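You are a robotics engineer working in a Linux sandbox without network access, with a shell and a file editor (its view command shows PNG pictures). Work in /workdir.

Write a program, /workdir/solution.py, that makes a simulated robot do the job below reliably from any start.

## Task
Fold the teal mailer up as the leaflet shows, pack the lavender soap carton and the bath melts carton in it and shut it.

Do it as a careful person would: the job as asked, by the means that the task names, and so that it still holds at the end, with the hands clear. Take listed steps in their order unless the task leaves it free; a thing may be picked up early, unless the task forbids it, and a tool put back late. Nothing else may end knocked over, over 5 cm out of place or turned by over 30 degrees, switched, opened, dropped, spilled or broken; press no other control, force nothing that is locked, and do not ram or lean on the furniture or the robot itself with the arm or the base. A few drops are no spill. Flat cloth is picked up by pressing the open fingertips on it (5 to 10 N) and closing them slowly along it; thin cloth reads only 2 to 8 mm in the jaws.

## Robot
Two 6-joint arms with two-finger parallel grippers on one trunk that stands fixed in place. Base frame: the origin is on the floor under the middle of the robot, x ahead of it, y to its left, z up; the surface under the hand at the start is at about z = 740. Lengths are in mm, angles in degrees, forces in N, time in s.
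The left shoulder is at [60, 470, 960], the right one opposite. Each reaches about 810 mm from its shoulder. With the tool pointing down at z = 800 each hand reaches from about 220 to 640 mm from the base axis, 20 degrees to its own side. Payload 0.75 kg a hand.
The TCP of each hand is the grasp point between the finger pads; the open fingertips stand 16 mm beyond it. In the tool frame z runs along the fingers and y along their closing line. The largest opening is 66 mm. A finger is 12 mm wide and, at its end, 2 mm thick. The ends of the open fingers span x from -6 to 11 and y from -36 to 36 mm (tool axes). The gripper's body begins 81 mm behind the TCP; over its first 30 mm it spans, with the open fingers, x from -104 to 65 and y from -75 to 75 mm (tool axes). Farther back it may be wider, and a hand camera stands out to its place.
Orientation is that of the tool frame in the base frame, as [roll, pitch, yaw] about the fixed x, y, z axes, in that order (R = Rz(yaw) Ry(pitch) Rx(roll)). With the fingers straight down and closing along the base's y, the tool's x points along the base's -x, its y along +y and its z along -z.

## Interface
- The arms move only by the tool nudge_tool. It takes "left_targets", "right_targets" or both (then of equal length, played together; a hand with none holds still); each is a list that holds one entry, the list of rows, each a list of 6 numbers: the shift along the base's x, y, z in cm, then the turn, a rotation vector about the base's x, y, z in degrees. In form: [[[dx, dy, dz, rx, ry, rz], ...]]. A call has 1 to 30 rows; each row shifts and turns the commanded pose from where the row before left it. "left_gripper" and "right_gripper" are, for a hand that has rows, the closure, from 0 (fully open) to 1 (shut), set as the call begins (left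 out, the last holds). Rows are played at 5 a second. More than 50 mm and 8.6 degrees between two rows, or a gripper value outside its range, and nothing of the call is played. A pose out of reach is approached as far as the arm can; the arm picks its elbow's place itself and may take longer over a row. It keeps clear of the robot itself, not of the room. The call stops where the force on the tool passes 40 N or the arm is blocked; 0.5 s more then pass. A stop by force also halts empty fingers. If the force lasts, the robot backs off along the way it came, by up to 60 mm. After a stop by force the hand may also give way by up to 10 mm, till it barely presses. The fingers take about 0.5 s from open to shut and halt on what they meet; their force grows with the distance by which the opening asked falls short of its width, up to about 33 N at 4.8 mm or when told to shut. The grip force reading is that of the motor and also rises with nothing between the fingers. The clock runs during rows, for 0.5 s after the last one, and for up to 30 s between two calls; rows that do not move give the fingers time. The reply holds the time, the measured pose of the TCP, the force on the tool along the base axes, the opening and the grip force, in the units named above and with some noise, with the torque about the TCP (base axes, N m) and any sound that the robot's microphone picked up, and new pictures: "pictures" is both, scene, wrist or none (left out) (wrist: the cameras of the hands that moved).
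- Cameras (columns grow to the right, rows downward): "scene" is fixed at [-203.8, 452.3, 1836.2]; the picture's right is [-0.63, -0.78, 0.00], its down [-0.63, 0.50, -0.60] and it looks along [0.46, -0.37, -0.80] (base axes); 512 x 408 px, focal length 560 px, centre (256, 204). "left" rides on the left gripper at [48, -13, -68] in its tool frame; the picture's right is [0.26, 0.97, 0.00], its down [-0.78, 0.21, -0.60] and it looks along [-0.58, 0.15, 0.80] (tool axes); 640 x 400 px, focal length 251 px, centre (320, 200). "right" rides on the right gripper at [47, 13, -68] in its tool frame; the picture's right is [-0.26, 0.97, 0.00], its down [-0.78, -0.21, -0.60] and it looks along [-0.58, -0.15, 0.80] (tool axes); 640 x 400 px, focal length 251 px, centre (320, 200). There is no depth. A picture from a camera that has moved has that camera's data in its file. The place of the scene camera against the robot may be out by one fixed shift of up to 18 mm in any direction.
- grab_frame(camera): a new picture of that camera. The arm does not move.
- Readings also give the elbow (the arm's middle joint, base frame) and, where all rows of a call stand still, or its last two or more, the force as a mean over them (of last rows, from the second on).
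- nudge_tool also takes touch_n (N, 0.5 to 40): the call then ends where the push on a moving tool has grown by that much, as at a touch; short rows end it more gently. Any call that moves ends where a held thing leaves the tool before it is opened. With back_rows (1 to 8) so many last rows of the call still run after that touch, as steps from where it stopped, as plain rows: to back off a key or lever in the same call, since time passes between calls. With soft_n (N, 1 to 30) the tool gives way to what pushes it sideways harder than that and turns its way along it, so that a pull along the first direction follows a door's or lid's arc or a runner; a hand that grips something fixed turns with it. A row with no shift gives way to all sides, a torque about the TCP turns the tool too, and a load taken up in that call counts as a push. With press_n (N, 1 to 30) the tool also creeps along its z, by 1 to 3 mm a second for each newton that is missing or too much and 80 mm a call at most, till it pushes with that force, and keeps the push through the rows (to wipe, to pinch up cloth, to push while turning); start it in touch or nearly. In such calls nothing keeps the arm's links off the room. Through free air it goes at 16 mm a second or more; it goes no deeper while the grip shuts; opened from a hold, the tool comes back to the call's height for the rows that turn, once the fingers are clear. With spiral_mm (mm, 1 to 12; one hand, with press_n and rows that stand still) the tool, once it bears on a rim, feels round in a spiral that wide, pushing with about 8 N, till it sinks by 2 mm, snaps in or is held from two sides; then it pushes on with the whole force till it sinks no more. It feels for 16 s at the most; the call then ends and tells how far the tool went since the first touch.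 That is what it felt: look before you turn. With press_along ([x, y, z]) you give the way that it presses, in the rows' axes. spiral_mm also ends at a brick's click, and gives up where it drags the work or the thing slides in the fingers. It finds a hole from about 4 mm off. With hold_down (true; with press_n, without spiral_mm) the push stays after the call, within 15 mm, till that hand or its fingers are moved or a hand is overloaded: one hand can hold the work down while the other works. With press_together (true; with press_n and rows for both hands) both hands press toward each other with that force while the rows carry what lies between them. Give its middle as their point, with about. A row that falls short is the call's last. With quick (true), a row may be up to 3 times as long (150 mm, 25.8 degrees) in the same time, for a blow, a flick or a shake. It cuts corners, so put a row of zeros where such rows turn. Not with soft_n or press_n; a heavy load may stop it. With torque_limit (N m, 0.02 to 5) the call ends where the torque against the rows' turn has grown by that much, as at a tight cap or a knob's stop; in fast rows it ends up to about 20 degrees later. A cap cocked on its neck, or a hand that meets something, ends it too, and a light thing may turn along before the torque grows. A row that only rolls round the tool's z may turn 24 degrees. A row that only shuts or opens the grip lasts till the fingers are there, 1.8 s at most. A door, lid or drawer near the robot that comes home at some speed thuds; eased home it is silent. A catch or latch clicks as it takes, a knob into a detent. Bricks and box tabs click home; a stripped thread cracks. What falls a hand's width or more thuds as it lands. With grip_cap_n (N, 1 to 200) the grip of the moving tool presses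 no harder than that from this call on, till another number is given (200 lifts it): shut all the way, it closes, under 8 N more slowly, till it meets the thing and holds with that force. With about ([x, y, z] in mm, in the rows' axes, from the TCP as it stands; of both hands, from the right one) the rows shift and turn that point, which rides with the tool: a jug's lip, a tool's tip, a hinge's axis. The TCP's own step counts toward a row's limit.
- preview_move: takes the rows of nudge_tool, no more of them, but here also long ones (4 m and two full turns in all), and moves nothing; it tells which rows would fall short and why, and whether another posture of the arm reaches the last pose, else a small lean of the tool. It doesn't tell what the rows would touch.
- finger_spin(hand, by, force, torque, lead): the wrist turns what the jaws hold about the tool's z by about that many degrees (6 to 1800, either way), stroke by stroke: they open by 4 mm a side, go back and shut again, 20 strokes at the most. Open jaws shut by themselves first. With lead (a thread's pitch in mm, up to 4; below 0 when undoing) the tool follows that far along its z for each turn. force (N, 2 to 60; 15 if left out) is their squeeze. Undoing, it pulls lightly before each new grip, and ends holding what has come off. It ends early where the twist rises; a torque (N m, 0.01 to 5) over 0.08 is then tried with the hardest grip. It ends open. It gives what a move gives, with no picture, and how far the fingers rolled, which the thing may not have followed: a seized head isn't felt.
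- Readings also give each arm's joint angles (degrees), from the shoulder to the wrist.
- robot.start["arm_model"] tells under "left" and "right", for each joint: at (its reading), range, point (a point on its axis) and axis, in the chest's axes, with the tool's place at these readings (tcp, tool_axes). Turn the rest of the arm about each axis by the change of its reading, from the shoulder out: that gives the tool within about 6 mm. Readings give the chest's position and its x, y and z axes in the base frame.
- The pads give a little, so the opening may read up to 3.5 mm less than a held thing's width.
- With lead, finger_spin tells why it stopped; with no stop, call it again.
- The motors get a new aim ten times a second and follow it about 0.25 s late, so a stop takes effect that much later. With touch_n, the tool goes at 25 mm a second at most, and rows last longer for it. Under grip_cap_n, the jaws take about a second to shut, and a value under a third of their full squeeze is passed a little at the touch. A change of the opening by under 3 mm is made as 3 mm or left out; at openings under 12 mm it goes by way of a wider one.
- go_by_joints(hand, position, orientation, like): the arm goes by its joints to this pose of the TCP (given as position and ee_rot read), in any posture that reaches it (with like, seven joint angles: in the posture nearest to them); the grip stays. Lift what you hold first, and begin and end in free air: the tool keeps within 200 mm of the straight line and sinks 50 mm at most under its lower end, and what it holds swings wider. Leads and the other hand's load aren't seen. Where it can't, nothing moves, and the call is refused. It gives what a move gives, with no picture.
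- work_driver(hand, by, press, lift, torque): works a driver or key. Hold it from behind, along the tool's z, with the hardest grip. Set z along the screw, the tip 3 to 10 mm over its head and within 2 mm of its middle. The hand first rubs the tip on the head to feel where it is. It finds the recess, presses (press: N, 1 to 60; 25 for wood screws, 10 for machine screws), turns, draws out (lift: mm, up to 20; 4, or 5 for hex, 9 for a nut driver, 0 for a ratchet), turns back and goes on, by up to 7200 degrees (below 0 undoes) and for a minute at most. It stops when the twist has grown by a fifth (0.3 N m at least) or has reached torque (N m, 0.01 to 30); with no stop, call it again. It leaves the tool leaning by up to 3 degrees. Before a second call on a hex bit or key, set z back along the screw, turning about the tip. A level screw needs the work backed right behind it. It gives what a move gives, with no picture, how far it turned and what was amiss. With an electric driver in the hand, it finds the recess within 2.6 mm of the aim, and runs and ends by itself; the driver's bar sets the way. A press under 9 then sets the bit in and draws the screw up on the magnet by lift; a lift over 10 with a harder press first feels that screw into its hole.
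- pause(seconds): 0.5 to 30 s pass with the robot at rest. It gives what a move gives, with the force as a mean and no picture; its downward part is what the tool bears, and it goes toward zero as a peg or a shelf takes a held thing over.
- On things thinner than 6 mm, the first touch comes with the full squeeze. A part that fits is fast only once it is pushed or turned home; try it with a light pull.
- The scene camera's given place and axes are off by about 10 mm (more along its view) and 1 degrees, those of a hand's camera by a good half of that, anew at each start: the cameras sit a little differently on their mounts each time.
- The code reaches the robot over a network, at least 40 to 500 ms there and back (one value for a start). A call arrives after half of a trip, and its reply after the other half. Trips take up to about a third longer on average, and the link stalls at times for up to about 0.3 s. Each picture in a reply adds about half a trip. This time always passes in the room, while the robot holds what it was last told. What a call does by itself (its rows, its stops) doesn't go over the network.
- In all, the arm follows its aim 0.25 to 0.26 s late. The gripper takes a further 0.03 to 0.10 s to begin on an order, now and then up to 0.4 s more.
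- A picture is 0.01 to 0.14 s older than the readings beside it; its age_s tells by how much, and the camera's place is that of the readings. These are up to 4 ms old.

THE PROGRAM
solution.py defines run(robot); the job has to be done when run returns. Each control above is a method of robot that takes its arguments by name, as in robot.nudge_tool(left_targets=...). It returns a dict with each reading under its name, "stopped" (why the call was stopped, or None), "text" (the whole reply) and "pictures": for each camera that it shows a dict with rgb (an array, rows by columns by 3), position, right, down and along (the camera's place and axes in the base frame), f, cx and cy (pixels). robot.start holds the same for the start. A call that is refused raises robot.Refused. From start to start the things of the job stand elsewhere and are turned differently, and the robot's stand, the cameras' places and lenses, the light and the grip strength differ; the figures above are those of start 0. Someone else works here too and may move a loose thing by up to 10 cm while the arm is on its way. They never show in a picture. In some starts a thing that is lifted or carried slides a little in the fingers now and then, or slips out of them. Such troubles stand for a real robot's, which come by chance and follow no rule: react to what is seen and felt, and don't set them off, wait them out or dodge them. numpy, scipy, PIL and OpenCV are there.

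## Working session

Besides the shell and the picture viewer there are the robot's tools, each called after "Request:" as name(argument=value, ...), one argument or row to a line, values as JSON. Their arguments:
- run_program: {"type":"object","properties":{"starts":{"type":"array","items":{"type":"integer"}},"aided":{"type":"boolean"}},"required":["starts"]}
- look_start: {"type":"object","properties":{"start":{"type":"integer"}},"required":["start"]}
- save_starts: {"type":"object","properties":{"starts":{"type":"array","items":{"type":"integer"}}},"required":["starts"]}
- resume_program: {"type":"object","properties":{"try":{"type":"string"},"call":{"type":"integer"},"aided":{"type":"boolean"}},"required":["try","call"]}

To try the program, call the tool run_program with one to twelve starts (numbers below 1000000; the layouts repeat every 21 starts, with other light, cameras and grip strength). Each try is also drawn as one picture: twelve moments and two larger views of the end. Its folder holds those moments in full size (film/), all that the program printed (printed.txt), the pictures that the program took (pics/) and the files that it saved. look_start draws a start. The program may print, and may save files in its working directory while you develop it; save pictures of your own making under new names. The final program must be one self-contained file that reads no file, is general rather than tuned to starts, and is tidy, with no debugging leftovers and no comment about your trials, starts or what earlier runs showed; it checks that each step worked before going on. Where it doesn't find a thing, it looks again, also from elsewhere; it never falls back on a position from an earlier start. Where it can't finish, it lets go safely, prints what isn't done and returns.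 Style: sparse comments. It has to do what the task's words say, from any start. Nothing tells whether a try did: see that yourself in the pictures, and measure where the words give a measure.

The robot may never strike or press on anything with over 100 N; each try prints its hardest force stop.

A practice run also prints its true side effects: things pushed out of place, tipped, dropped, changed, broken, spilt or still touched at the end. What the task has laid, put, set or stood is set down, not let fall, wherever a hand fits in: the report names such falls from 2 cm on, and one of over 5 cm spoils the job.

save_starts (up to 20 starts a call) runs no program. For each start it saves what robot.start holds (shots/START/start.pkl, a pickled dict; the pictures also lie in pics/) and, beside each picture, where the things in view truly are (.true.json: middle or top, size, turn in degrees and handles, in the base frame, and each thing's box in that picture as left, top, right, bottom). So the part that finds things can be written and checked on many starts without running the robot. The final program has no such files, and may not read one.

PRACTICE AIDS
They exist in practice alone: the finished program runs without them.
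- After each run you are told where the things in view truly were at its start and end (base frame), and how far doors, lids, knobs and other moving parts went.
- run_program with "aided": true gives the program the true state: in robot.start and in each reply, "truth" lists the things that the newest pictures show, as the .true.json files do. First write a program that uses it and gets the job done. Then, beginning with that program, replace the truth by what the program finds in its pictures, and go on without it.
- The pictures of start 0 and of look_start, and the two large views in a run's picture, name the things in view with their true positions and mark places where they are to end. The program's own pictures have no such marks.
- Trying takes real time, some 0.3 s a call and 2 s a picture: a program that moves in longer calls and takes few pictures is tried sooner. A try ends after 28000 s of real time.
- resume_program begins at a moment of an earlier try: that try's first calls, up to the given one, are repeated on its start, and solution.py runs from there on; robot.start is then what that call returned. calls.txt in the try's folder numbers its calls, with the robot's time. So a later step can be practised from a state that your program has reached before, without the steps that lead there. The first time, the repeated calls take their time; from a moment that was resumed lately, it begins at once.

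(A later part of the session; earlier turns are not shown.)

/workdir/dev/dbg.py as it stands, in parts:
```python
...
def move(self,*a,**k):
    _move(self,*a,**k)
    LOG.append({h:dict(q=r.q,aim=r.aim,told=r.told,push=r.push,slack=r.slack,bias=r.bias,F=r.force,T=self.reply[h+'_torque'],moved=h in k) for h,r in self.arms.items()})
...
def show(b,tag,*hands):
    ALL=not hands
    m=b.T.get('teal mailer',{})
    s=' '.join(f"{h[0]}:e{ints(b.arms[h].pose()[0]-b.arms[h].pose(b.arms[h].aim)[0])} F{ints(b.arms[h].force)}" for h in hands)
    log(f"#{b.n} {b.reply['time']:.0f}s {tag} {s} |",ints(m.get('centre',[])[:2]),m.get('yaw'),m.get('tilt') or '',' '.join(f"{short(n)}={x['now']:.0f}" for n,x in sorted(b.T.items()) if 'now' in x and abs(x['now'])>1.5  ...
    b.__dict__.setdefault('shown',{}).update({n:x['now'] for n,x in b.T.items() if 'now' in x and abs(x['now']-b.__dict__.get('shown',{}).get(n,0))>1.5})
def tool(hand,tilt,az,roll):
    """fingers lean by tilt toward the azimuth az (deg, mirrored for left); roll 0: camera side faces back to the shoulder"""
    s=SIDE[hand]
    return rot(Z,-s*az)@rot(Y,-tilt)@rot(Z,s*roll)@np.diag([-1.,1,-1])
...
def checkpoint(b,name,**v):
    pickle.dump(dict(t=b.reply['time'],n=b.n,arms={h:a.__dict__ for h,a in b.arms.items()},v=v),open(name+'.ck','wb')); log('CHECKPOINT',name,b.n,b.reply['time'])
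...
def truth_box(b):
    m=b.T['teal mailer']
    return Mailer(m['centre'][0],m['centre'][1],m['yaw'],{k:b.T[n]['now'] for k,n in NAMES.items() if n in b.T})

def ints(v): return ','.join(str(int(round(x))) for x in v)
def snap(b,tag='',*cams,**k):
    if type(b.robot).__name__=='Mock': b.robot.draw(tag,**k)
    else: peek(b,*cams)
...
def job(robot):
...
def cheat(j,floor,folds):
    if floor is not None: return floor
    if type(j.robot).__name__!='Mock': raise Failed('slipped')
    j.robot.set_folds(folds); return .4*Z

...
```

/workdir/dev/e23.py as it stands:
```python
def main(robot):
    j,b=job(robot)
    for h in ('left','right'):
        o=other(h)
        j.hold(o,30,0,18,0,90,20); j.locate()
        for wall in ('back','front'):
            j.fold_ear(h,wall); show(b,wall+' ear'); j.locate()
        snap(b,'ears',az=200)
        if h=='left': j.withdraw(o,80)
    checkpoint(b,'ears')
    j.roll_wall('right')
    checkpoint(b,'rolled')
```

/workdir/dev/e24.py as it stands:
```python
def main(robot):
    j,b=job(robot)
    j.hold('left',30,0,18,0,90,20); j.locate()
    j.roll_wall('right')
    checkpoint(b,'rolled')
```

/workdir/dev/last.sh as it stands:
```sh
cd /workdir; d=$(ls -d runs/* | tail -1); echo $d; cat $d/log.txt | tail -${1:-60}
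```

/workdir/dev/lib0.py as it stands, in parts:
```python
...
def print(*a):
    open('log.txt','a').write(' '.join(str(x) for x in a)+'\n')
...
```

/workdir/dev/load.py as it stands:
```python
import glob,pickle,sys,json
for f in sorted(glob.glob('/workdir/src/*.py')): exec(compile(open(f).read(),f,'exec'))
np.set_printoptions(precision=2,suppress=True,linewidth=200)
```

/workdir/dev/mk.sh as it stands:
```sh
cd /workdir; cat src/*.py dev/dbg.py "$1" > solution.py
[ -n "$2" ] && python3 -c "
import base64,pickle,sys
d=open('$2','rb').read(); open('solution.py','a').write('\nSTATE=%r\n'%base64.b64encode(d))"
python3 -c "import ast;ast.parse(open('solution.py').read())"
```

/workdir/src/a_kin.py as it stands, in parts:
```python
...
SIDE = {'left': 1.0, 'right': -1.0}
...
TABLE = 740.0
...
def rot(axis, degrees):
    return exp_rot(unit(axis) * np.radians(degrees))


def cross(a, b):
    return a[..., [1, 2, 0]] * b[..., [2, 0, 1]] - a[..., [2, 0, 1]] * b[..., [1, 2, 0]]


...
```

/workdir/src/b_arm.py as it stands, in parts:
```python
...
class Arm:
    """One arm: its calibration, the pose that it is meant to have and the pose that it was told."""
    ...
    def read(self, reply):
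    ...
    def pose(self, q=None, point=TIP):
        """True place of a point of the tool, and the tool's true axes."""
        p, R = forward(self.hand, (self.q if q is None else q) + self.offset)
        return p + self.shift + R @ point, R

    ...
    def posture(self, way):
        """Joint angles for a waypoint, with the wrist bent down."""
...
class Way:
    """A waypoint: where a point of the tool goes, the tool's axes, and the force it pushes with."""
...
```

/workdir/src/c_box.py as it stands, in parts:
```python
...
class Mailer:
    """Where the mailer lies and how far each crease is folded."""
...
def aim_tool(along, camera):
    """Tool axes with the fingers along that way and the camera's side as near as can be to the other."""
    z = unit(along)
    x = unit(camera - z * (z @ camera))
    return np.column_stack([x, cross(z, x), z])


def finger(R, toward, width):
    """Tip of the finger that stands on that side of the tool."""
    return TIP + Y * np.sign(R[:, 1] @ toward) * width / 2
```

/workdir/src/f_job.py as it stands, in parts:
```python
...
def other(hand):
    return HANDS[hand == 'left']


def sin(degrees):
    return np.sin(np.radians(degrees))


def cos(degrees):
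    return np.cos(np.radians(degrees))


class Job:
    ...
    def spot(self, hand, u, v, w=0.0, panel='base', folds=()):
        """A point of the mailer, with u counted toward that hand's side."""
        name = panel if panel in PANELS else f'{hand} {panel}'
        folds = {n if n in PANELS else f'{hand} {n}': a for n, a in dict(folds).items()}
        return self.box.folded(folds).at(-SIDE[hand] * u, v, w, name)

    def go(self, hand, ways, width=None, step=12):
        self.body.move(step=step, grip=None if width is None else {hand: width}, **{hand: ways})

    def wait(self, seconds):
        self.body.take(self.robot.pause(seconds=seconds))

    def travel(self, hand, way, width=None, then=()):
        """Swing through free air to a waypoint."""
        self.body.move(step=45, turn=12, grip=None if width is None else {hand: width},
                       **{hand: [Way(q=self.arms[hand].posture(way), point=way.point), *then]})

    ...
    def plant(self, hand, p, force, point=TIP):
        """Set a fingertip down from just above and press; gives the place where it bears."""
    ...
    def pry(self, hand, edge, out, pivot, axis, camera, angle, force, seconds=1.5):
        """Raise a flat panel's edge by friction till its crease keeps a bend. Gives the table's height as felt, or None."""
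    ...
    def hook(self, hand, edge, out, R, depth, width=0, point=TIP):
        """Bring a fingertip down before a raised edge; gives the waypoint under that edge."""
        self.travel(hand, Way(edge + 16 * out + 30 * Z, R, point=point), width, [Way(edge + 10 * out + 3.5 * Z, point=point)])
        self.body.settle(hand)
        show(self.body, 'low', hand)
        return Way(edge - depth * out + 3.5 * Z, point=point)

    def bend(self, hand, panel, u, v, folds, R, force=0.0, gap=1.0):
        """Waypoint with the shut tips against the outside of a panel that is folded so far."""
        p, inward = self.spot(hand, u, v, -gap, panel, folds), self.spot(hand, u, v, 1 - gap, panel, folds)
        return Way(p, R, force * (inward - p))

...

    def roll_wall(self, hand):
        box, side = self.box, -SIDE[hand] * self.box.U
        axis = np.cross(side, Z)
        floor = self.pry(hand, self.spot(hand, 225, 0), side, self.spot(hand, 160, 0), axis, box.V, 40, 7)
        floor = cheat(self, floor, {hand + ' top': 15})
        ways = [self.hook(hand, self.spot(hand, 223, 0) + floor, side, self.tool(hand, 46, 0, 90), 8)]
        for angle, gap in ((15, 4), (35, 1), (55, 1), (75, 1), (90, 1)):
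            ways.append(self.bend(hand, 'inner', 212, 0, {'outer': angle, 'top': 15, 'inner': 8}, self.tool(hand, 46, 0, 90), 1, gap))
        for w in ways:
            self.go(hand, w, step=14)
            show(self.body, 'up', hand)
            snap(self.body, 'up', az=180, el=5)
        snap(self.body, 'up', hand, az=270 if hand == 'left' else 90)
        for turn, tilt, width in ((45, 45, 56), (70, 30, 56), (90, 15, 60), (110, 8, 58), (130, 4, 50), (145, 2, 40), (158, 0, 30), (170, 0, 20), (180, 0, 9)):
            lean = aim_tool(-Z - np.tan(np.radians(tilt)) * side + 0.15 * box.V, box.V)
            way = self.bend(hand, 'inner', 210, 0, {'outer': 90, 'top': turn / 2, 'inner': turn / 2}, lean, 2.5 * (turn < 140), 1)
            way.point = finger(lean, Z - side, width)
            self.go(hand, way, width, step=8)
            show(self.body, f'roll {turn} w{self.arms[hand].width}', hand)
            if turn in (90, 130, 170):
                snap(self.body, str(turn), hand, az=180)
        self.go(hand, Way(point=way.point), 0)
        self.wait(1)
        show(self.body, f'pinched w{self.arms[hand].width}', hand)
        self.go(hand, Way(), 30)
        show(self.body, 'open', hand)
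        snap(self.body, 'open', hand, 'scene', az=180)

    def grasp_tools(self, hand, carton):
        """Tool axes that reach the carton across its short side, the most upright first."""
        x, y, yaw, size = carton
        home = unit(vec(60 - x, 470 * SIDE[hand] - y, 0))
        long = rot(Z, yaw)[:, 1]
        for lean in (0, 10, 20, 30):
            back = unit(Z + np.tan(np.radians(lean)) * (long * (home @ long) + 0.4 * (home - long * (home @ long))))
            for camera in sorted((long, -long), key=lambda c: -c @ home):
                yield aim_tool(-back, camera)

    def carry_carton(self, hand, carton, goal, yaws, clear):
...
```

View /workdir/tmp/m.png

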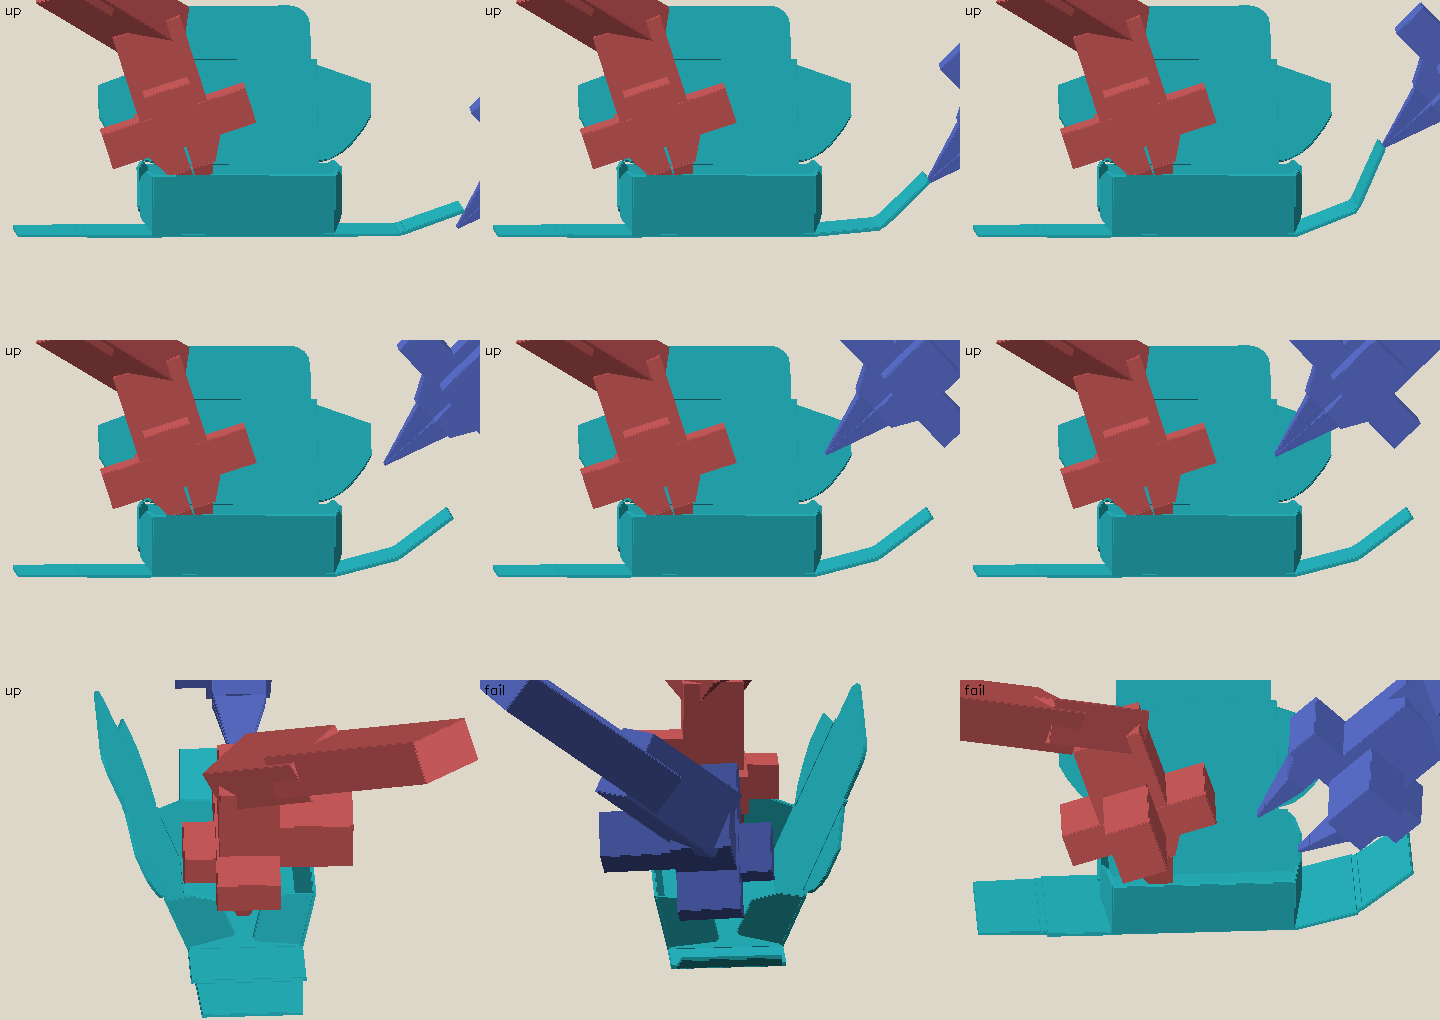

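```bash
cd /workdir && python3 - <<'E'
exec(open('dev/load.py').read())
class J(Job):
    def __init__(s): pass
j=J(); a=Arm('right')
for box in (Mailer(440,-28,-88),Mailer(420,0,-90),Mailer(380,0,-90)):
  j.box=box; print(box.x,box.y,box.yaw)
  for cam in (90,-90):
   for lean in (-8,0,8):
    out=[]
    for tilt,u,w in ((46,200,4),(46,110,90),(30,80,85),(15,70,60),(5,88,25)):
        R=rot(box.U,-lean)@j.tool('right',tilt,0,cam)
        try: q=a.posture(Way(j.spot('right',u,0,w),R)); out.append('%4d %4d %4d'%tuple(q[3:]))
        except Failed: out.append('      --      ')
    print(cam,lean,*out,sep=' | ')
E
```

```text
440 -28 -88
90 | -8 |   80   44  119 |   71   40  144 |       --       |    9   41 -147 |   -2   45 -137
90 | 0 |   70   48  133 |   64   47  155 |   36   45 -172 |   15   51 -150 |    4   55 -143
90 | 8 |   63   54  145 |   60   54  165 |   36   55 -168 |   18   62 -151 |    9   66 -146
-90 | -8 |   78   44  -59 |   70   41  -34 |   37   35    3 |    9   42   31 |   -2   46   41
-90 | 0 |   69   49  -45 |   63   47  -23 |   36   46    7 |   14   53   29 |    4   56   36
-90 | 8 |   62   54  -33 |   59   54  -13 |   36   56   11 |   18   63   28 |    9   67   33
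420 0 -90
90 | -8 |   90   40  114 |   77   35  144 |   35   31 -169 |    7   40 -139 |   -3   46 -130
90 | 0 |   79   44  130 |   69   41  156 |   36   41 -166 |   13   50 -143 |    4   55 -136
90 | 8 |   70   49  143 |   64   48  166 |   37   51 -163 |   18   60 -146 |   10   65 -140
-90 | -8 |   88   40  -63 |   75   35  -34 |   35   32   11 |    7   41   40 |   -3   47   49
-90 | 0 |   77   44  -48 |   68   42  -22 |   35   42   13 |   13   51   35 |    4   56   42
-90 | 8 |   69   49  -35 |   63   49  -12 |   37   52   16 |   18   61   33 |    9   66   38
380 0 -90
90 | -8 |   99   40  105 |   85   32  137 |   37   26 -168 |    5   36 -135 |   -4   42 -125
90 | 0 |   86   42  122 |   75   38  151 |   38   36 -166 |   14   46 -141 |    4   50 -133
90 | 8 |   76   47  136 |   69   45  161 |   39   46 -164 |   19   55 -144 |   10   59 -138
-90 | -8 |   97   40  -72 |   83   33  -40 |   37   27   11 |    6   37   43 |   -4   43   53
-90 | 0 |   85   42  -56 |   74   39  -27 |   38   37   13 |   14   46   38 |    4   51   45
-90 | 8 |   75   47  -42 |   68   45  -17 |   39   47   15 |   19   56   34 |   10   60   40
```

```bash
cd /workdir && python3 - <<'E'
s=open('src/f_job.py').read()
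a=s.index("    def roll_wall(self"); b=s.index("    def grasp_tools(self")
s=s[:a]+'''    def roll_wall(self, hand):
        box, side = self.box, -SIDE[hand] * self.box.U
        floor = self.pry(hand, self.spot(hand, 225, -5), side, self.spot(hand, 160, 0), np.cross(side, Z), -box.V, 52, 8)
        floor = cheat(self, floor, {hand + ' top': 13, hand + ' inner': 11})

        def folds(outer, turn):
            return {'outer': outer, 'top': turn / 2, 'inner': turn / 2}

        def tool(tilt, lean):
            return rot(box.U, lean) @ self.tool(hand, tilt, 0, -90)

        def under(outer, turn):
            slope = max(outer + turn, 62)
            tip = self.spot(hand, 225, -10, -2, 'inner', folds(outer, turn)) - 27 * (cos(slope) * side + sin(slope) * Z)
            inward = cos(slope) * Z - sin(slope) * side
            return Way(tip + floor + Z * max(0, TABLE + 3.5 - tip[2]), tool(np.clip(125 - slope, 0, 46), min(outer / 8, 10)), 2.5 * inward)
        ways = [under(*a) for a in ((0, 24), (0, 40), (4, 60), (12, 75), (35, 85), (62, 88), (90, 90))]
        self.hook(hand, ways[0].p + 12 * side - 3.5 * Z, side, ways[0].R, 0)
        for w in ways:
            self.go(hand, w, step=12)
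            show(self.body, 'up', hand)
        snap(self.body, 'up', hand, az=180, el=5)
        R = tool(0, 10)
        for turn, width, force in ((92, 16, 3), (94, 32, 3), (96, 48, 3), (125, 42, 3), (145, 32, 2), (162, 21, 0), (180, 9, 0)):
            way = self.bend(hand, 'inner', 198, -10, folds(90, turn), R, force, 0.5)
            way.point = finger(R, -side, width)
            self.go(hand, way, width, step=8)
            show(self.body, f'roll {turn} w{self.arms[hand].width}', hand)
            if turn in (96, 125, 162):
                snap(self.body, str(turn), hand, az=180, el=5)
        self.go(hand, Way(point=way.point), 0)
        self.wait(1)
        show(self.body, f'pinched w{self.arms[hand].width}', hand)
        self.go(hand, Way(), 30)
        show(self.body, 'open', hand)
        snap(self.body, 'open', hand, 'scene', az=180)

'''+s[b:]
open('src/f_job.py','w').write(s)
E
sed -i "s/j.hold('left',30,0,18,0,90,20)/j.hold('left',45,0,16,0,90,22)/" dev/e24.py
sh dev/mk.sh dev/e24.py && python3 dev/mock.py "x=442,y=-28,yaw=-88,stiff=1.2,folds={'back':70,'front':78,'left back ear':78,'right back ear':78,'left front ear':80,'right front ear':80}"
```

```text
#14 30s pried 14.7 floor 0.4 r:e-11,18,-4 F-3,-4,1 | 443,-28 -87.0  BW=68 FW=78 LBE=78 LFE=80 RBE=78 RFE=80 RIW=12 RWT=7 r_tipm~table:25 r_tipm~right inner:10 r_bracket~right wing:0
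#16 35s low r:e0,0,0 F-3,-1,2 | 443,-27 -87.0  RWT=13 
#17 36s up r:e0,3,2 F-2,-2,2 | 443,-27 -86.9  RWT=15 r_fingerp~right inner:2
#18 37s up r:e2,2,3 F1,-2,-1 | 443,-27 -87.0  RIW=16 ROW=3 RWT=19 r_fingerp~right inner:3
#19 39s up r:e2,1,2 F1,-2,-1 | 443,-27 -87.0  RIW=23 ROW=8 RWT=28 r_fingerp~right inner:3
#20 40s up r:e5,-3,2 F2,-4,-1 | 443,-27 -87.0  RIW=27 ROW=15 RWT=34 r_tipp~right inner:4 r_fingerp~right inner:4 r_tipm~right inner:3
#21 42s up r:e3,-1,1 F-1,-5,2 | 443,-27 -87.0  RIW=39 ROW=16 RWT=59 r_tipp~right inner:4 r_tipm~right inner:4
#22 43s up r:e-3,2,-2 F-3,-4,0 | 443,-26 -87.0  RIW=17 ROW=7 RWT=29 r_tipp~right inner:3 r_tipm~right inner:3
#23 44s up r:e-1,-1,-3 F-3,-4,1 | 443,-26 -87.0   
#24 45s roll 92 w16.0 r:e-1,-2,-5 F3,4,-1 | 443,-26 -87.0   
#25 46s roll 94 w32.0 r:e-1,-2,-5 F3,4,-1 | 443,-26 -87.0   
#26 47s roll 96 w48.0 r:e-1,-3,-5 F3,4,-1 | 443,-26 -87.0   
#27 49s roll 125 w42.0 r:e1,-6,-3 F1,1,1 | 443,-26 -87.0   
#28 50s roll 145 w32.0 r:e2,-5,-2 F1,1,1 | 443,-26 -87.0   
#29 50s roll 162 w21.0 r:e1,-2,0 F1,1,1 | 443,-26 -87.0  RFE=82 
#30 51s roll 180 w9.0 r:e0,-1,-1 F3,3,0 | 443,-26 -87.0  RFE=84 r_tipm~right front ear:1
#32 53s pinched w2.0 r:e0,0,-1 F3,2,0 | 443,-26 -87.0  RFE=89 r_tipm~right front ear:24 r_tipp~right front ear:29 r_fingerm~right front ear:1
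#33 54s open r:e0,0,-2 F2,2,-1 | 443,-26 -87.0  RFE=80 r_tipp~right front ear:1 r_tipm~right front ear:1
CHECKPOINT rolled 33 53.8
  {'left': array([  46.,   54.,   64.,   14.,   51., -139.]), 'right': array([46., 41., 83., -9., 49., 49.])} real 9s
```

```bash
cd /workdir && python3 - <<'E'
s=open('src/f_job.py').read()
a=s.index("        def under(outer, turn):"); b=s.index("        self.hook(hand, ways[0].p + 12")
s=s[:a]+'''        def under(outer, turn, depth, tilt, force):
            slope = max(outer + turn, 62)
            tip = self.spot(hand, 225, -10, -2, 'inner', folds(outer, turn)) - depth * (cos(slope) * side + sin(slope) * Z)
            inward = cos(slope) * Z - sin(slope) * side
            return Way(tip + floor + Z * max(0, TABLE + 3.5 - tip[2]), tool(tilt, min(outer / 8, 10)), force * inward)
        ways = [under(*a) for a in ((0, 24, 27, 46, 1), (12, 34, 29, 46, 2), (28, 37, 33, 46, 2), (45, 36, 44, 46, 2), (68, 34, 48, 42, 2),
                                    (90, 32, 34, 35, 2.5), (90, 50, 28, 25, 3.5), (90, 70, 28, 12, 3.5), (90, 92, 27, 0, 3.5))]
'''+s[b:]
open('src/f_job.py','w').write(s)
E
sh dev/mk.sh dev/e24.py && python3 dev/mock.py "x=442,y=-28,yaw=-88,stiff=1.2,folds={'back':70,'front':78,'left back ear':78,'right back ear':78,'left front ear':80,'right front ear':80}"
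```

```text
#14 30s pried 14.7 floor 0.4 r:e-11,18,-4 F-3,-4,1 | 443,-28 -87.0  BW=68 FW=78 LBE=78 LFE=80 RBE=78 RFE=80 RIW=12 RWT=7 r_tipm~table:25 r_tipm~right inner:10 r_bracket~right wing:0
#16 35s low r:e0,0,0 F-3,-1,2 | 443,-27 -87.0  RWT=13 
#17 36s up r:e0,1,1 F-2,-1,2 | 443,-27 -86.9   r_fingerp~right inner:1
#18 38s up r:e2,0,2 F5,-2,-1 | 443,-27 -87.0  RIW=20 ROW=5 RWT=23 r_fingerp~right inner:2
#19 39s up r:e4,-3,2 F5,-2,-1 | 443,-27 -87.0  RIW=25 ROW=16 RWT=31 r_fingerp~right inner:3 r_tipp~right inner:3 r_tipm~right inner:3
#20 40s up r:e5,-3,2 F2,-3,0 | 443,-27 -87.0  RIW=33 RWT=50 r_tipp~right inner:3 r_tipm~right inner:3
#21 41s up r:e-3,4,1 F-1,-1,-1 | 443,-27 -87.1  RIW=15 ROW=6 RWT=29 r_tipp~right inner:3 r_tipm~right inner:3
#22 42s up r:e-4,4,-1 F-1,-1,-1 | 443,-27 -87.1   
#23 44s up r:e-5,4,-3 F-3,-3,1 | 443,-26 -87.0   
#24 45s up r:e-4,1,-4 F-3,-3,1 | 443,-26 -87.0   
#25 46s up r:e-2,-2,-4 F-3,-4,1 | 443,-26 -87.0   
#26 47s roll 92 w16.0 r:e-1,-2,-5 F3,4,-1 | 443,-26 -87.0   
#27 48s roll 94 w32.0 r:e-1,-2,-5 F3,4,-1 | 443,-26 -87.0   
#28 49s roll 96 w48.0 r:e-1,-3,-5 F3,4,-1 | 443,-26 -87.0   
#29 50s roll 125 w42.0 r:e1,-6,-3 F1,1,1 | 443,-26 -87.0   
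#30 51s roll 145 w32.0 r:e2,-5,-2 F1,1,1 | 443,-26 -87.0   
#31 52s roll 162 w21.0 r:e1,-2,0 F1,1,1 | 443,-26 -87.0  RFE=82 
#32 53s roll 180 w9.0 r:e0,-1,-1 F3,3,0 | 443,-26 -87.0  RFE=84 r_tipm~right front ear:0
#34 55s pinched w2.0 r:e0,0,-1 F3,2,0 | 443,-26 -87.0  RFE=89 r_tipm~right front ear:24 r_tipp~right front ear:29 r_fingerm~right front ear:1
#35 55s open r:e0,0,-2 F2,2,-1 | 443,-26 -87.0  RFE=80 
CHECKPOINT rolled 35 55.4
  {'left': array([  46.,   54.,   64.,   14.,   51., -139.]), 'right': array([46., 41., 83., -9., 49., 49.])} real 8s
```

```bash
cd /workdir && python3 - <<'E'
s=open('src/f_job.py').read()
a=s.index("        ways = [under(*a) for a in"); b=s.index("        self.hook(hand, ways[0].p + 12")
s=s[:a]+'''        ways = [under(*a) for a in ((0, 24, 27, 46, 0.5), (10, 34, 26, 46, 1), (26, 36, 26, 46, 1), (45, 36, 26, 46, 1), (68, 36, 26, 42, 1),
                                    (90, 36, 26, 35, 2), (90, 55, 26, 25, 3.5), (90, 75, 26, 12, 3.5), (90, 92, 26, 0, 3.5))]
'''+s[b:]
open('src/f_job.py','w').write(s)
E
sh dev/mk.sh dev/e24.py && python3 dev/mock.py "x=442,y=-28,yaw=-88,stiff=1.2,folds={'back':70,'front':78,'left back ear':78,'right back ear':78,'left front ear':80,'right front ear':80}"
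```

```text
#14 30s pried 14.7 floor 0.4 r:e-11,18,-4 F-3,-4,1 | 443,-28 -87.0  BW=68 FW=78 LBE=78 LFE=80 RBE=78 RFE=80 RIW=12 RWT=7 r_tipm~table:25 r_tipm~right inner:10 r_bracket~right wing:0
#16 35s low r:e0,0,0 F-3,-1,2 | 443,-27 -87.0  RWT=13 
#17 36s up r:e0,1,0 F-3,-1,2 | 443,-27 -86.9   r_fingerp~right inner:0
#18 38s up r:e2,-2,1 F4,-1,-1 | 443,-27 -87.0  RIW=18 ROW=4 RWT=22 r_fingerp~right inner:3
#19 39s up r:e4,-4,0 F5,-2,-1 | 443,-27 -87.0  RIW=23 ROW=15 RWT=28 r_fingerp~right inner:3 r_tipp~right inner:2 r_tipm~right inner:2
#20 40s up r:e5,-3,1 F1,-3,-1 | 443,-27 -87.1  RIW=28 ROW=28 RWT=34 r_tipp~right inner:2 r_tipm~right inner:2
#21 42s up r:e-2,2,1 F-1,-1,-1 | 443,-27 -87.1  RIW=14 ROW=15 RWT=18 r_tipp~right inner:2 r_tipm~right inner:2
#22 43s up r:e-3,3,-1 F-3,-2,1 | 443,-27 -87.1   
#23 44s up r:e-5,3,-3 F-3,-3,1 | 443,-26 -87.1   
#24 45s up r:e-3,0,-4 F-3,-4,1 | 443,-26 -87.1   
#25 47s up r:e-2,-2,-5 F-3,-4,1 | 443,-26 -87.1   
#26 48s roll 92 w16.0 r:e-1,-2,-5 F3,4,-1 | 443,-26 -87.1   
#27 49s roll 94 w32.0 r:e-1,-2,-5 F3,4,-1 | 443,-26 -87.1   
#28 50s roll 96 w48.0 r:e-1,-3,-5 F3,4,-1 | 443,-26 -87.1   
#29 51s roll 125 w42.0 r:e1,-6,-3 F1,1,1 | 443,-26 -87.1   
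#30 52s roll 145 w32.0 r:e2,-5,-2 F1,1,1 | 443,-26 -87.1   
#31 53s roll 162 w21.0 r:e1,-2,0 F1,1,1 | 443,-26 -87.0  RFE=82 
#32 53s roll 180 w9.0 r:e0,-1,-1 F3,3,0 | 443,-26 -87.0  RFE=84 r_tipm~right front ear:1
#34 55s pinched w2.0 r:e0,0,-1 F3,2,0 | 443,-26 -87.1  RFE=89 r_tipm~right front ear:24 r_tipp~right front ear:29 r_fingerp~right front ear:1 r_fingerm~right front ear:1
#35 56s open r:e0,0,-2 F2,2,-1 | 443,-26 -87.0  RFE=80 
CHECKPOINT rolled 35 56.0
  {'left': array([  46.,   54.,   64.,   14.,   51., -139.]), 'right': array([46., 41., 83., -9., 49., 49.])} real 9s
```

```bash
cd /workdir && python3 - <<'E'
s=open('src/f_job.py').read()
a=s.index("        ways = [under(*a) for a in"); b=s.index("        self.hook(hand, ways[0].p + 12")
s=s[:a]+'''        ways = [under(*a) for a in ((18, 8, 50, 46, 0.5), (32, 14, 52, 46, 1), (48, 14, 52, 46, 1), (68, 14, 48, 44, 1),
                                    (90, 16, 30, 38, 2), (90, 35, 26, 32, 3.5), (90, 55, 26, 24, 3.5), (90, 75, 26, 12, 3.5), (90, 92, 26, 0, 3.5))]
'''+s[b:]
s=s.replace("side, self.spot(hand, 160, 0), np.cross(side, Z), -box.V, 52, 8)","side, self.spot(hand, 100, 0), np.cross(side, Z), -box.V, 42, 5.5)")
s=s.replace("{hand + ' top': 13, hand + ' inner': 11}","{hand + ' outer': 16, hand + ' top': 3, hand + ' inner': 3}")
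s=s.replace("self.hook(hand, ways[0].p + 12 * side - 3.5 * Z, side, ways[0].R, 0)","self.hook(hand, ways[0].p + 20 * side - 3.5 * Z, side, ways[0].R, 0)")
open('src/f_job.py','w').write(s)
E
sh dev/mk.sh dev/e24.py && python3 dev/mock.py "x=442,y=-28,yaw=-88,stiff=1.2,folds={'back':70,'front':78,'left back ear':78,'right back ear':78,'left front ear':80,'right front ear':80}"
```

```text
#14 30s pried 11.6 floor 0.4 r:e-7,13,-2 F-4,-4,1 | 443,-28 -86.6  BW=68 FW=78 LBE=78 LFE=80 RBE=78 RFE=80 ROW=8 r_tipm~table:21 r_tipm~right inner:7
#16 36s low r:e0,0,0 F-3,-1,2 | 443,-28 -86.6  RIW=3 ROW=15 RWT=3 
#17 37s up r:e1,-1,0 F-2,-2,2 | 443,-27 -86.6  ROW=17 r_fingerp~right inner:4
#18 39s up r:e2,-2,1 F4,-1,-2 | 443,-27 -86.6  RIW=7 ROW=30 RWT=8 r_fingerp~right inner:4
#19 40s up r:e2,-1,0 F-2,-2,-2 | 443,-27 -86.6  ROW=46 r_fingerp~right inner:3 r_tipp~right inner:1 r_tipm~right inner:2
#20 41s up r:e3,-3,-1 F1,-2,-2 | 443,-27 -86.7  RFE=82 RIW=5 ROW=65 r_tipp~right inner:2 r_fingerp~right inner:1 r_tipm~right inner:2
#21 43s up r:e2,-1,0 F1,-2,-2 | 443,-27 -86.7  RBE=89 RFE=89 RIW=7 ROW=88 r_tipp~right inner:2 r_tipm~right inner:2
#22 44s up r:e2,-1,0 F0,-5,1 | 443,-27 -86.7  RBE=92 RFE=91 RIW=12 ROW=91 RWT=15 r_tipp~right inner:3 r_tipm~right inner:3
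#23 45s up r:e3,-1,2 F-3,-3,1 | 443,-27 -86.8  RIW=15 RWT=32 r_tipp~right inner:4 r_tipm~right inner:4
#24 46s up r:e2,0,2 F0,-4,4 | 443,-27 -86.8  RBE=87 RFE=88 RIW=21 ROW=85 RWT=55 r_tipp~right inner:4 r_tipm~right inner:4
#25 47s up r:e3,-2,1 F1,-4,5 | 443,-27 -86.8  RBE=83 RFE=85 RIW=36 ROW=74 RWT=64 r_tipp~right inner:3 r_tipm~right inner:3
#26 48s roll 92 w16.1 r:e2,1,1 F0,6,3 | 443,-27 -86.9  RIW=39 ROW=76 r_tipp~right inner:5 r_tipm~right inner:1
#27 49s roll 94 w32.1 r:e3,-1,2 F-1,5,3 | 443,-27 -86.9  RIW=41 RWT=62 r_tipp~right inner:6 r_tipm~right inner:5
#28 50s roll 96 w48.1 r:e3,0,2 F7,4,4 | 443,-27 -86.9  RIW=44 RWT=60 r_tipp~right inner:7 r_tipm~right inner:2
#29 51s roll 125 w42.0 r:e4,6,20 F-4,0,24 | 443,-27 -86.8  RBE=88 RIW=38 RWT=64 r_tipp~right inner:8 r_tipm~right inner:20
#30 52s roll 145 w32.0 r:e5,14,30 F-4,2,34 | 443,-27 -86.7  RBE=108 RFE=88 RIW=26 ROW=85 RWT=71 r_tipm~right inner:38 r_tipp~right inner:3
#31 53s roll 162 w20.9 r:e6,22,35 F-2,3,34 | 443,-27 -86.7  BW=70 RBE=127 RFE=104 ROW=93 RWT=69 r_tipm~right inner:37
#32 54s roll 180 w8.8 r:e7,23,38 F-1,4,30 | 444,-27 -86.6  RFE=107 RIW=29 r_tipm~right inner:40
#34 56s pinched w-2.0 r:e9,20,37 F-1,3,26 | 444,-27 -86.5  RIW=33 RWT=65 r_tipm~right inner:31 r_tipp~right inner:14
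#35 56s open r:e10,20,40 F-3,1,34 | 444,-27 -86.5  BW=64 RBE=97 RFE=87 ROW=80 RWT=67 r_tipm~right inner:35
CHECKPOINT rolled 35 56.4
  {'left': array([  46.,   54.,   64.,   14.,   51., -139.]), 'right': array([ 47.,  37.,  82., -10.,  49.,  49.])} real 9s
```

```bash
cd /workdir && python3 - <<'E'
s=open('src/f_job.py').read()
a=s.index("        ways = [under(*a) for a in"); b=s.index("        self.go(hand, Way(point=way.point), 0)")
s=s[:a]+'''        ways = [under(*a) for a in ((18, 8, 50, 46, 0.5), (32, 14, 52, 46, 1), (48, 14, 52, 46, 1), (68, 14, 48, 44, 1),
                                    (90, 16, 30, 40, 2), (90, 38, 26, 36, 3.5))]
        self.hook(hand, ways[0].p + 20 * side - 3.5 * Z, side, ways[0].R, 0)
        for w in ways:
            self.go(hand, w, step=12)
            show(self.body, 'up', hand)
        snap(self.body, 'up', hand, az=180, el=5)
        for turn, width, tilt, force in ((40, 18, 36, 3), (41, 36, 36, 3), (42, 54, 36, 3), (60, 54, 36, 3.5), (78, 54, 29, 3.5), (95, 50, 19, 3.5),
                                         (112, 44, 10, 3), (132, 35, 5, 2), (155, 23, 2, 1), (180, 9, 0, 0)):
            R = tool(tilt, 10)
            way = self.bend(hand, 'inner', 199, -10, folds(90, turn), R, force, 0.5)
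            way.point = finger(R, -side, width)
            self.go(hand, way, width, step=8)
            show(self.body, f'roll {turn} w{self.arms[hand].width}', hand)
            if turn in (42, 95, 155):
                snap(self.body, str(turn), hand, az=180, el=5)
'''+s[b:]
open('src/f_job.py','w').write(s)
E
sh dev/mk.sh dev/e24.py && python3 dev/mock.py "x=442,y=-28,yaw=-88,stiff=1.2,folds={'back':70,'front':78,'left back ear':78,'right back ear':78,'left front ear':80,'right front ear':80}" | tail -18
```

```text
#19 40s up r:e2,-1,0 F-2,-2,-2 | 443,-27 -86.6  ROW=46 r_fingerp~right inner:3 r_tipp~right inner:1 r_tipm~right inner:2
#20 41s up r:e3,-3,-1 F1,-2,-2 | 443,-27 -86.7  RFE=82 RIW=5 ROW=65 r_tipp~right inner:2 r_fingerp~right inner:1 r_tipm~right inner:2
#21 43s up r:e2,-1,0 F1,-2,-2 | 443,-27 -86.7  RBE=89 RFE=89 RIW=7 ROW=88 r_tipp~right inner:2 r_tipm~right inner:2
#22 44s up r:e3,-2,0 F0,-5,2 | 443,-27 -86.7  RBE=92 RFE=92 RIW=13 ROW=91 RWT=17 r_tipp~right inner:3 r_tipm~right inner:3
#23 45s roll 40 w18.0 r:e3,0,2 F4,-1,4 | 443,-27 -86.8  RFE=90 RWT=22 r_tipp~right inner:6
#24 46s roll 41 w36.0 r:e3,0,2 F4,-1,3 | 443,-27 -86.8   r_tipp~right inner:5
#25 47s roll 42 w54.0 r:e2,0,2 F-2,-1,4 | 443,-26 -86.8  RWT=25 r_tipp~right inner:6
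#26 48s roll 60 w54.0 r:e4,-2,1 F1,-4,3 | 443,-26 -86.8  RBE=95 RFE=92 RIW=18 RWT=35 r_tipp~right inner:6
#27 49s roll 78 w54.0 r:e5,-3,2 F1,-4,4 | 443,-26 -86.9  RBE=96 RIW=22 RWT=48 r_tipp~right inner:7
#28 50s roll 95 w50.0 r:e5,-4,2 F1,-3,5 | 443,-26 -86.9  RBE=94 RFE=89 RIW=35 ROW=89 RWT=57 r_tipp~right inner:7
#29 51s roll 112 w44.0 r:e6,-3,4 F-7,-3,6 | 443,-26 -86.9  RBE=90 RIW=51 ROW=87 r_tipp~right inner:8
#30 52s roll 132 w35.1 r:e7,-1,7 F-8,-4,9 | 443,-26 -87.0  RBE=88 RIW=71 RWT=55 r_tipp~right inner:9
#31 53s roll 155 w23.7 r:e8,0,13 F2,-5,7 | 443,-26 -86.9  RBE=91 RIW=97 ROW=89 RWT=49 r_tipp~right inner:12
#32 54s roll 180 w11.6 r:e8,2,16 F-2,-3,14 | 443,-26 -86.9  RIW=123 RWT=47 r_tipp~right inner:28
#34 55s pinched w7.2 r:e8,1,13 F-1,-2,11 | 443,-26 -87.1  RIW=128 RWT=52 r_tipp~right inner:40 r_fingerp~right inner:8 r_fingerm~right outer:6
#35 56s open r:e4,7,8 F4,3,4 | 443,-26 -87.1  BW=70 RBE=89 RIW=105 RWT=45 r_tipp~right inner:37
CHECKPOINT rolled 35 56.2
  {'left': array([  46.,   54.,   64.,   14.,   51., -139.]), 'right': array([46., 40., 83., -9., 49., 50.])} real 9s
```

```bash
cd /workdir && sed -i "s/j.hold(o,30,0,18,0,90,20)/j.hold(o,42,0,15,0,90,22)/" dev/e23.py && sh dev/mk.sh dev/e23.py runs/030_start15/front.ck
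```

```text
(no output)
```

Request:
resume_program(
  try="runs/030_start15",
  call=128,
  aided=true,
)

```text
start 15: the program ran to its end; ended at 399 s after 41 calls; force stops 0; side effects: gift box is still touched; picture: runs/031_start15/film.png
truly, at the start (base frame, mm): teal mailer middle [348.0, 19.0, 741.0], turned -96.0 degrees; lavender soap carton middle [535.0, 204.0, 749.0], turned 55.0 degrees; teal mailer inside top [352.0, 19.0, 743.0], turned -96.0 degrees; bath melts carton middle [442.0, -269.0, 749.0], turned -25.0 degrees; teal mailer right inner wall middle [327.0, -174.0, 741.0], turned to 0.0 degrees (shut 90.0, open 0.0); teal mailer right wall top middle [330.0, -140.0, 741.0], turned to 0.0 degrees (shut 90.0, open 0.0); teal mailer right outer wall middle [334.0, -105.0, 741.0], turned to -0.0 degrees (shut 90.0, open 0.0); teal mailer right front ear middle [249.0, -86.0, 741.0], turned to -0.0 degrees (shut 90.0, open 0.0); teal mailer right back ear middle [422.0, -105.0, 741.0], turned to 0.0 degrees (shut 90.0, open 0.0); teal mailer front wall middle [261.0, 29.0, 741.0], turned to 0.0 degrees (shut 90.0, open 0.0); teal mailer right lid wing middle [510.0, -105.0, 741.0], turned to 0.0 degrees (shut 90.0, open 0.0); teal mailer back wall middle [436.0, 9.0, 741.0], turned to -0.0 degrees (shut 90.0, open 0.0); teal mailer lid middle [521.0, 0.0, 741.0], turned to -0.0 degrees (shut 90.0, open 0.0); teal mailer left front ear middle [275.0, 143.0, 741.0], turned to -0.0 degrees (shut 90.0, open 0.0); teal mailer left outer wall middle [362.0, 143.0, 741.0], turned to -0.0 degrees (shut 90.0, open 0.0)
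truly, at the end (base frame, mm): teal mailer middle [441.0, -30.0, 741.0], turned -87.0 degrees; lavender soap carton middle [304.0, 429.0, 749.0], turned 90.0 degrees; teal mailer inside top [445.0, -30.0, 743.0], turned -87.0 degrees; teal mailer left front ear middle [390.0, 61.0, 779.0], turned to 80.7 degrees (shut 90.0, open 0.0); teal mailer left back ear middle [487.0, 68.0, 780.0], turned to 76.7 degrees (shut 90.0, open 0.0); teal mailer left outer wall middle [435.0, 95.0, 742.0], turned to 0.0 degrees (shut 90.0, open 0.0); teal mailer front wall middle [372.0, -34.0, 770.0], turned to 64.9 degrees (shut 90.0, open 0.0); teal mailer back wall middle [513.0, -27.0, 769.0], turned to 61.0 degrees (shut 90.0, open 0.0); teal mailer right inner wall middle [451.0, -224.0, 743.0], turned to -1.6 degrees (shut 90.0, open 0.0); teal mailer right wall top middle [449.0, -190.0, 742.0], turned to 3.9 degrees (shut 90.0, open 0.0); teal mailer left inner wall middle [432.0, 164.0, 742.0], turned to -0.0 degrees (shut 90.0, open 0.0); teal mailer right front ear middle [399.0, -125.0, 779.0], turned to 84.0 degrees (shut 90.0, open 0.0); teal mailer right outer wall middle [447.0, -155.0, 742.0], turned to 0.1 degrees (shut 90.0, open 0.0); teal mailer lid middle [555.0, -25.0, 845.0], turned to -0.1 degrees (shut 90.0, open 0.0); teal mailer right back ear middle [495.0, -122.0, 780.0], turned to 81.1 degrees (shut 90.0, open 0.0); teal mailer left lid wing middle [550.0, 80.0, 845.0], turned to -0.0 degrees (shut 90.0, open 0.0)
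truly, parts that move: teal mailer right inner wall turns from 90 (shut) to 0 (open) degrees: 0 at the start, -1.6 to 0 on the way, -1.6 at the end; teal mailer right wall top turns from 90 (shut) to 0 (open) degrees: 0 at the start, 0 to 3.9 on the way, 3.9 at the end; teal mailer right outer wall turns from 90 (shut) to 0 (open) degrees: -0 at the start, -0 to 0.1 on the way, 0.1 at the end; teal mailer right front ear turns from 90 (shut) to 0 (open) degrees: -0 at the start, -0 to 143.3 on the way, 84 at the end; teal mailer right back ear turns from 90 (shut) to 0 (open) degrees: 0 at the start, -1.2 to 138.9 on the way, 81.1 at the end; teal mailer front wall turns from 90 (shut) to 0 (open) degrees: 0 at the start, 0 to 132.3 on the way, 64.9 at the end; teal mailer right lid wing turns from 90 (shut) to 0 (open) degrees: 0 at the start, -0.1 to 0.6 on the way, -0.1 at the end; teal mailer back wall turns from 90 (shut) to 0 (open) degrees: -0 at the start, -0 to 70.1 on the way, 61 at the end
```

```bash
cd /workdir && sh dev/last.sh
```

```text
runs/031_start15
   ! 0 taken
#140 304s crease 2.0 short -0.2 l:e2,2,1 F-2,2,2 | 442,-29 -88.0  BW=63 FW=78 LBE=132 
#141 306s back ear  | 442,-29 -88.0  BW=63 FW=78 LBE=77 
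#144 318s crease 2.0 short -4.4 l:e-4,-3,1 F-1,2,1 | 442,-29 -88.0  FW=67 LFE=138 
#145 321s front ear  | 442,-29 -88.0  BW=63 FW=67 LBE=77 LFE=81 
#157 363s crease 2.0 short -2.0 r:e2,1,1 F-2,-2,2 | 441,-30 -87.0  BW=61 RBE=139 
#158 366s back ear  | 441,-30 -87.0  BW=61 FW=67 LBE=77 LFE=81 RBE=81 
#161 377s crease 2.0 short -2.7 r:e-1,3,-1 F-2,-2,1 | 441,-30 -87.0  FW=65 RFE=143 
#162 380s front ear  | 441,-30 -87.0  BW=61 FW=65 LBE=77 LFE=81 RBE=81 RFE=84 
CHECKPOINT ears 162 379.6
#168 396s pried 11.9 floor 1.5 r:e-6,14,-2 F-3,-3,1 | 441,-30 -87.0  RIW=-2 RWT=4 
EXC Failed('slipped') main:755 roll_wall:572 cheat:739
```

```bash
cd /workdir && cat > dev/e25.py <<'E'
def trial(j,b,hand,force,lean,turn,pu,angles,down=1.5):
    o=other(hand); box=j.box=truth_box(b); side=out=-SIDE[hand]*box.U; edge=j.spot(hand,225,-5); pivot=j.spot(hand,pu,0); axis=np.cross(side,Z)
    arm,width=j.arms[hand],24
    R=aim_tool(-cos(lean)*Z-sin(lean)*out,-box.V); point=finger(R,out,width)
    j.go(hand,Way(edge+6*out+40*Z,R,point=point),width)
    at=j.plant(hand,edge+5*out,5,point); floor=Z*(at-edge)[2]
    def st(tag):
        show(b,f'{tag} tip {ints(box.R.T@(arm.pose(point=point)[0]-box.at(0,0)))} F {ints(box.R.T@arm.force)}',o)
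    st(f'TRIAL {force} {lean} {turn} {down} {floor[2]:.1f}')
    P=-force*out
    b.move(**{hand:[Way(edge+floor-out,push=P-5*Z,point=point),Way(push=P-down*Z,point=point)],o:[Way(push=-0.8*P-22*Z)]})
    st('met')
    met=arm.pose(point=point)[0]; edge=edge+out*((met-edge)@out)
    for a in angles:
        sw=rot(axis,a); w=Way(floor+pivot+sw@(edge-pivot),rot(axis,turn*a)@R,rot(axis,0.7*a)@P,point)
        j.go(hand,w,step=7); st(str(a))
        if (w.p-arm.pose(point=point)[0])@(sw@out)>9: break
    j.wait(2); st('end')
    b.move(step=16,**{hand:[Way(w.p+3*sw@out,point=point),Way(edge+14*out+Z*(w.p-edge+5)[2],R,point=point)],o:[Way(push=-22*Z)]})
    st('off')
    return b.T['right outer wall']['now']>8
def main(robot):
    j,b=job(robot); h='right'; o='left'
    R=aim_tool(-cos(13)*Z-sin(13)*j.box.U,-j.box.V)
    j.travel(h,Way(j.spot(h,230,-5,45),R),24)
    for p in ((5.5,13,.85,100,(2,4,7,11,16,22,30,40)),(7.5,13,.85,100,(2,4,7,11,16,22,30,40))):
        if trial(j,b,h,*p): break
    checkpoint(b,'pried')
E
sh dev/mk.sh dev/e25.py runs/031_start15/ears.ck
```

```text
(no output)
```

Request:
resume_program(
  try="runs/031_start15",
  call=162,
  aided=true,
)

```text
start 15: the program ran to its end; ended at 421 s after 28 calls; force stops 0; side effects: gift box is still touched; picture: runs/032_start15/film.png
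truly, at the start (base frame, mm): teal mailer middle [348.0, 19.0, 741.0], turned -96.0 degrees; lavender soap carton middle [535.0, 204.0, 749.0], turned 55.0 degrees; teal mailer inside top [352.0, 19.0, 743.0], turned -96.0 degrees; bath melts carton middle [442.0, -269.0, 749.0], turned -25.0 degrees; teal mailer right inner wall middle [327.0, -174.0, 741.0], turned to 0.0 degrees (shut 90.0, open 0.0); teal mailer right wall top middle [330.0, -140.0, 741.0], turned to 0.0 degrees (shut 90.0, open 0.0); teal mailer right outer wall middle [334.0, -105.0, 741.0], turned to -0.0 degrees (shut 90.0, open 0.0); teal mailer right front ear middle [249.0, -86.0, 741.0], turned to -0.0 degrees (shut 90.0, open 0.0); teal mailer right back ear middle [422.0, -105.0, 741.0], turned to 0.0 degrees (shut 90.0, open 0.0); teal mailer front wall middle [261.0, 29.0, 741.0], turned to 0.0 degrees (shut 90.0, open 0.0); teal mailer right lid wing middle [510.0, -105.0, 741.0], turned to 0.0 degrees (shut 90.0, open 0.0); teal mailer back wall middle [436.0, 9.0, 741.0], turned to -0.0 degrees (shut 90.0, open 0.0); teal mailer lid middle [521.0, 0.0, 741.0], turned to -0.0 degrees (shut 90.0, open 0.0); teal mailer left front ear middle [275.0, 143.0, 741.0], turned to -0.0 degrees (shut 90.0, open 0.0); teal mailer left outer wall middle [362.0, 143.0, 741.0], turned to -0.0 degrees (shut 90.0, open 0.0)
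truly, at the end (base frame, mm): teal mailer middle [441.0, -30.0, 741.0], turned -87.0 degrees; lavender soap carton middle [304.0, 429.0, 749.0], turned 90.0 degrees; teal mailer inside top [445.0, -30.0, 743.0], turned -87.0 degrees; bath melts carton middle [299.0, -430.0, 749.0], turned -90.0 degrees; teal mailer left front ear middle [390.0, 61.0, 779.0], turned to 80.7 degrees (shut 90.0, open 0.0); teal mailer left back ear middle [487.0, 68.0, 780.0], turned to 76.7 degrees (shut 90.0, open 0.0); teal mailer left outer wall middle [435.0, 95.0, 742.0], turned to 0.0 degrees (shut 90.0, open 0.0); teal mailer right inner wall middle [451.0, -223.0, 751.0], turned to -0.4 degrees (shut 90.0, open 0.0); teal mailer front wall middle [372.0, -34.0, 770.0], turned to 64.9 degrees (shut 90.0, open 0.0); teal mailer back wall middle [513.0, -27.0, 769.0], turned to 61.0 degrees (shut 90.0, open 0.0); teal mailer right wall top middle [449.0, -190.0, 743.0], turned to 14.7 degrees (shut 90.0, open 0.0); teal mailer left wall top middle [434.0, 129.0, 742.0], turned to 0.5 degrees (shut 90.0, open 0.0); teal mailer right outer wall middle [447.0, -155.0, 742.0], turned to 0.1 degrees (shut 90.0, open 0.0); teal mailer left inner wall middle [432.0, 164.0, 742.0], turned to -0.0 degrees (shut 90.0, open 0.0); teal mailer right front ear middle [399.0, -125.0, 779.0], turned to 84.0 degrees (shut 90.0, open 0.0); teal mailer right back ear middle [495.0, -122.0, 780.0], turned to 81.1 degrees (shut 90.0, open 0.0)
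truly, parts that move: teal mailer right inner wall turns from 90 (shut) to 0 (open) degrees: 0 at the start, -1.6 to 14.8 on the way, -0.4 at the end; teal mailer right wall top turns from 90 (shut) to 0 (open) degrees: 0 at the start, 0 to 36 on the way, 14.7 at the end; teal mailer right outer wall turns from 90 (shut) to 0 (open) degrees: -0 at the start, -0 to 7.6 on the way, 0.1 at the end; teal mailer right front ear turns from 90 (shut) to 0 (open) degrees: -0 at the start, -0 to 143.3 on the way, 84 at the end; teal mailer right back ear turns from 90 (shut) to 0 (open) degrees: 0 at the start, -1.2 to 138.9 on the way, 81.1 at the end; teal mailer front wall turns from 90 (shut) to 0 (open) degrees: 0 at the start, 0 to 77.9 on the way, 64.9 at the end; teal mailer right lid wing turns from 90 (shut) to 0 (open) degrees: 0 at the start, -0.1 to 0.6 on the way, -0.1 at the end; teal mailer back wall turns from 90 (shut) to 0 (open) degrees: -0 at the start, -0 to 70.1 on the way, 61 at the end
```

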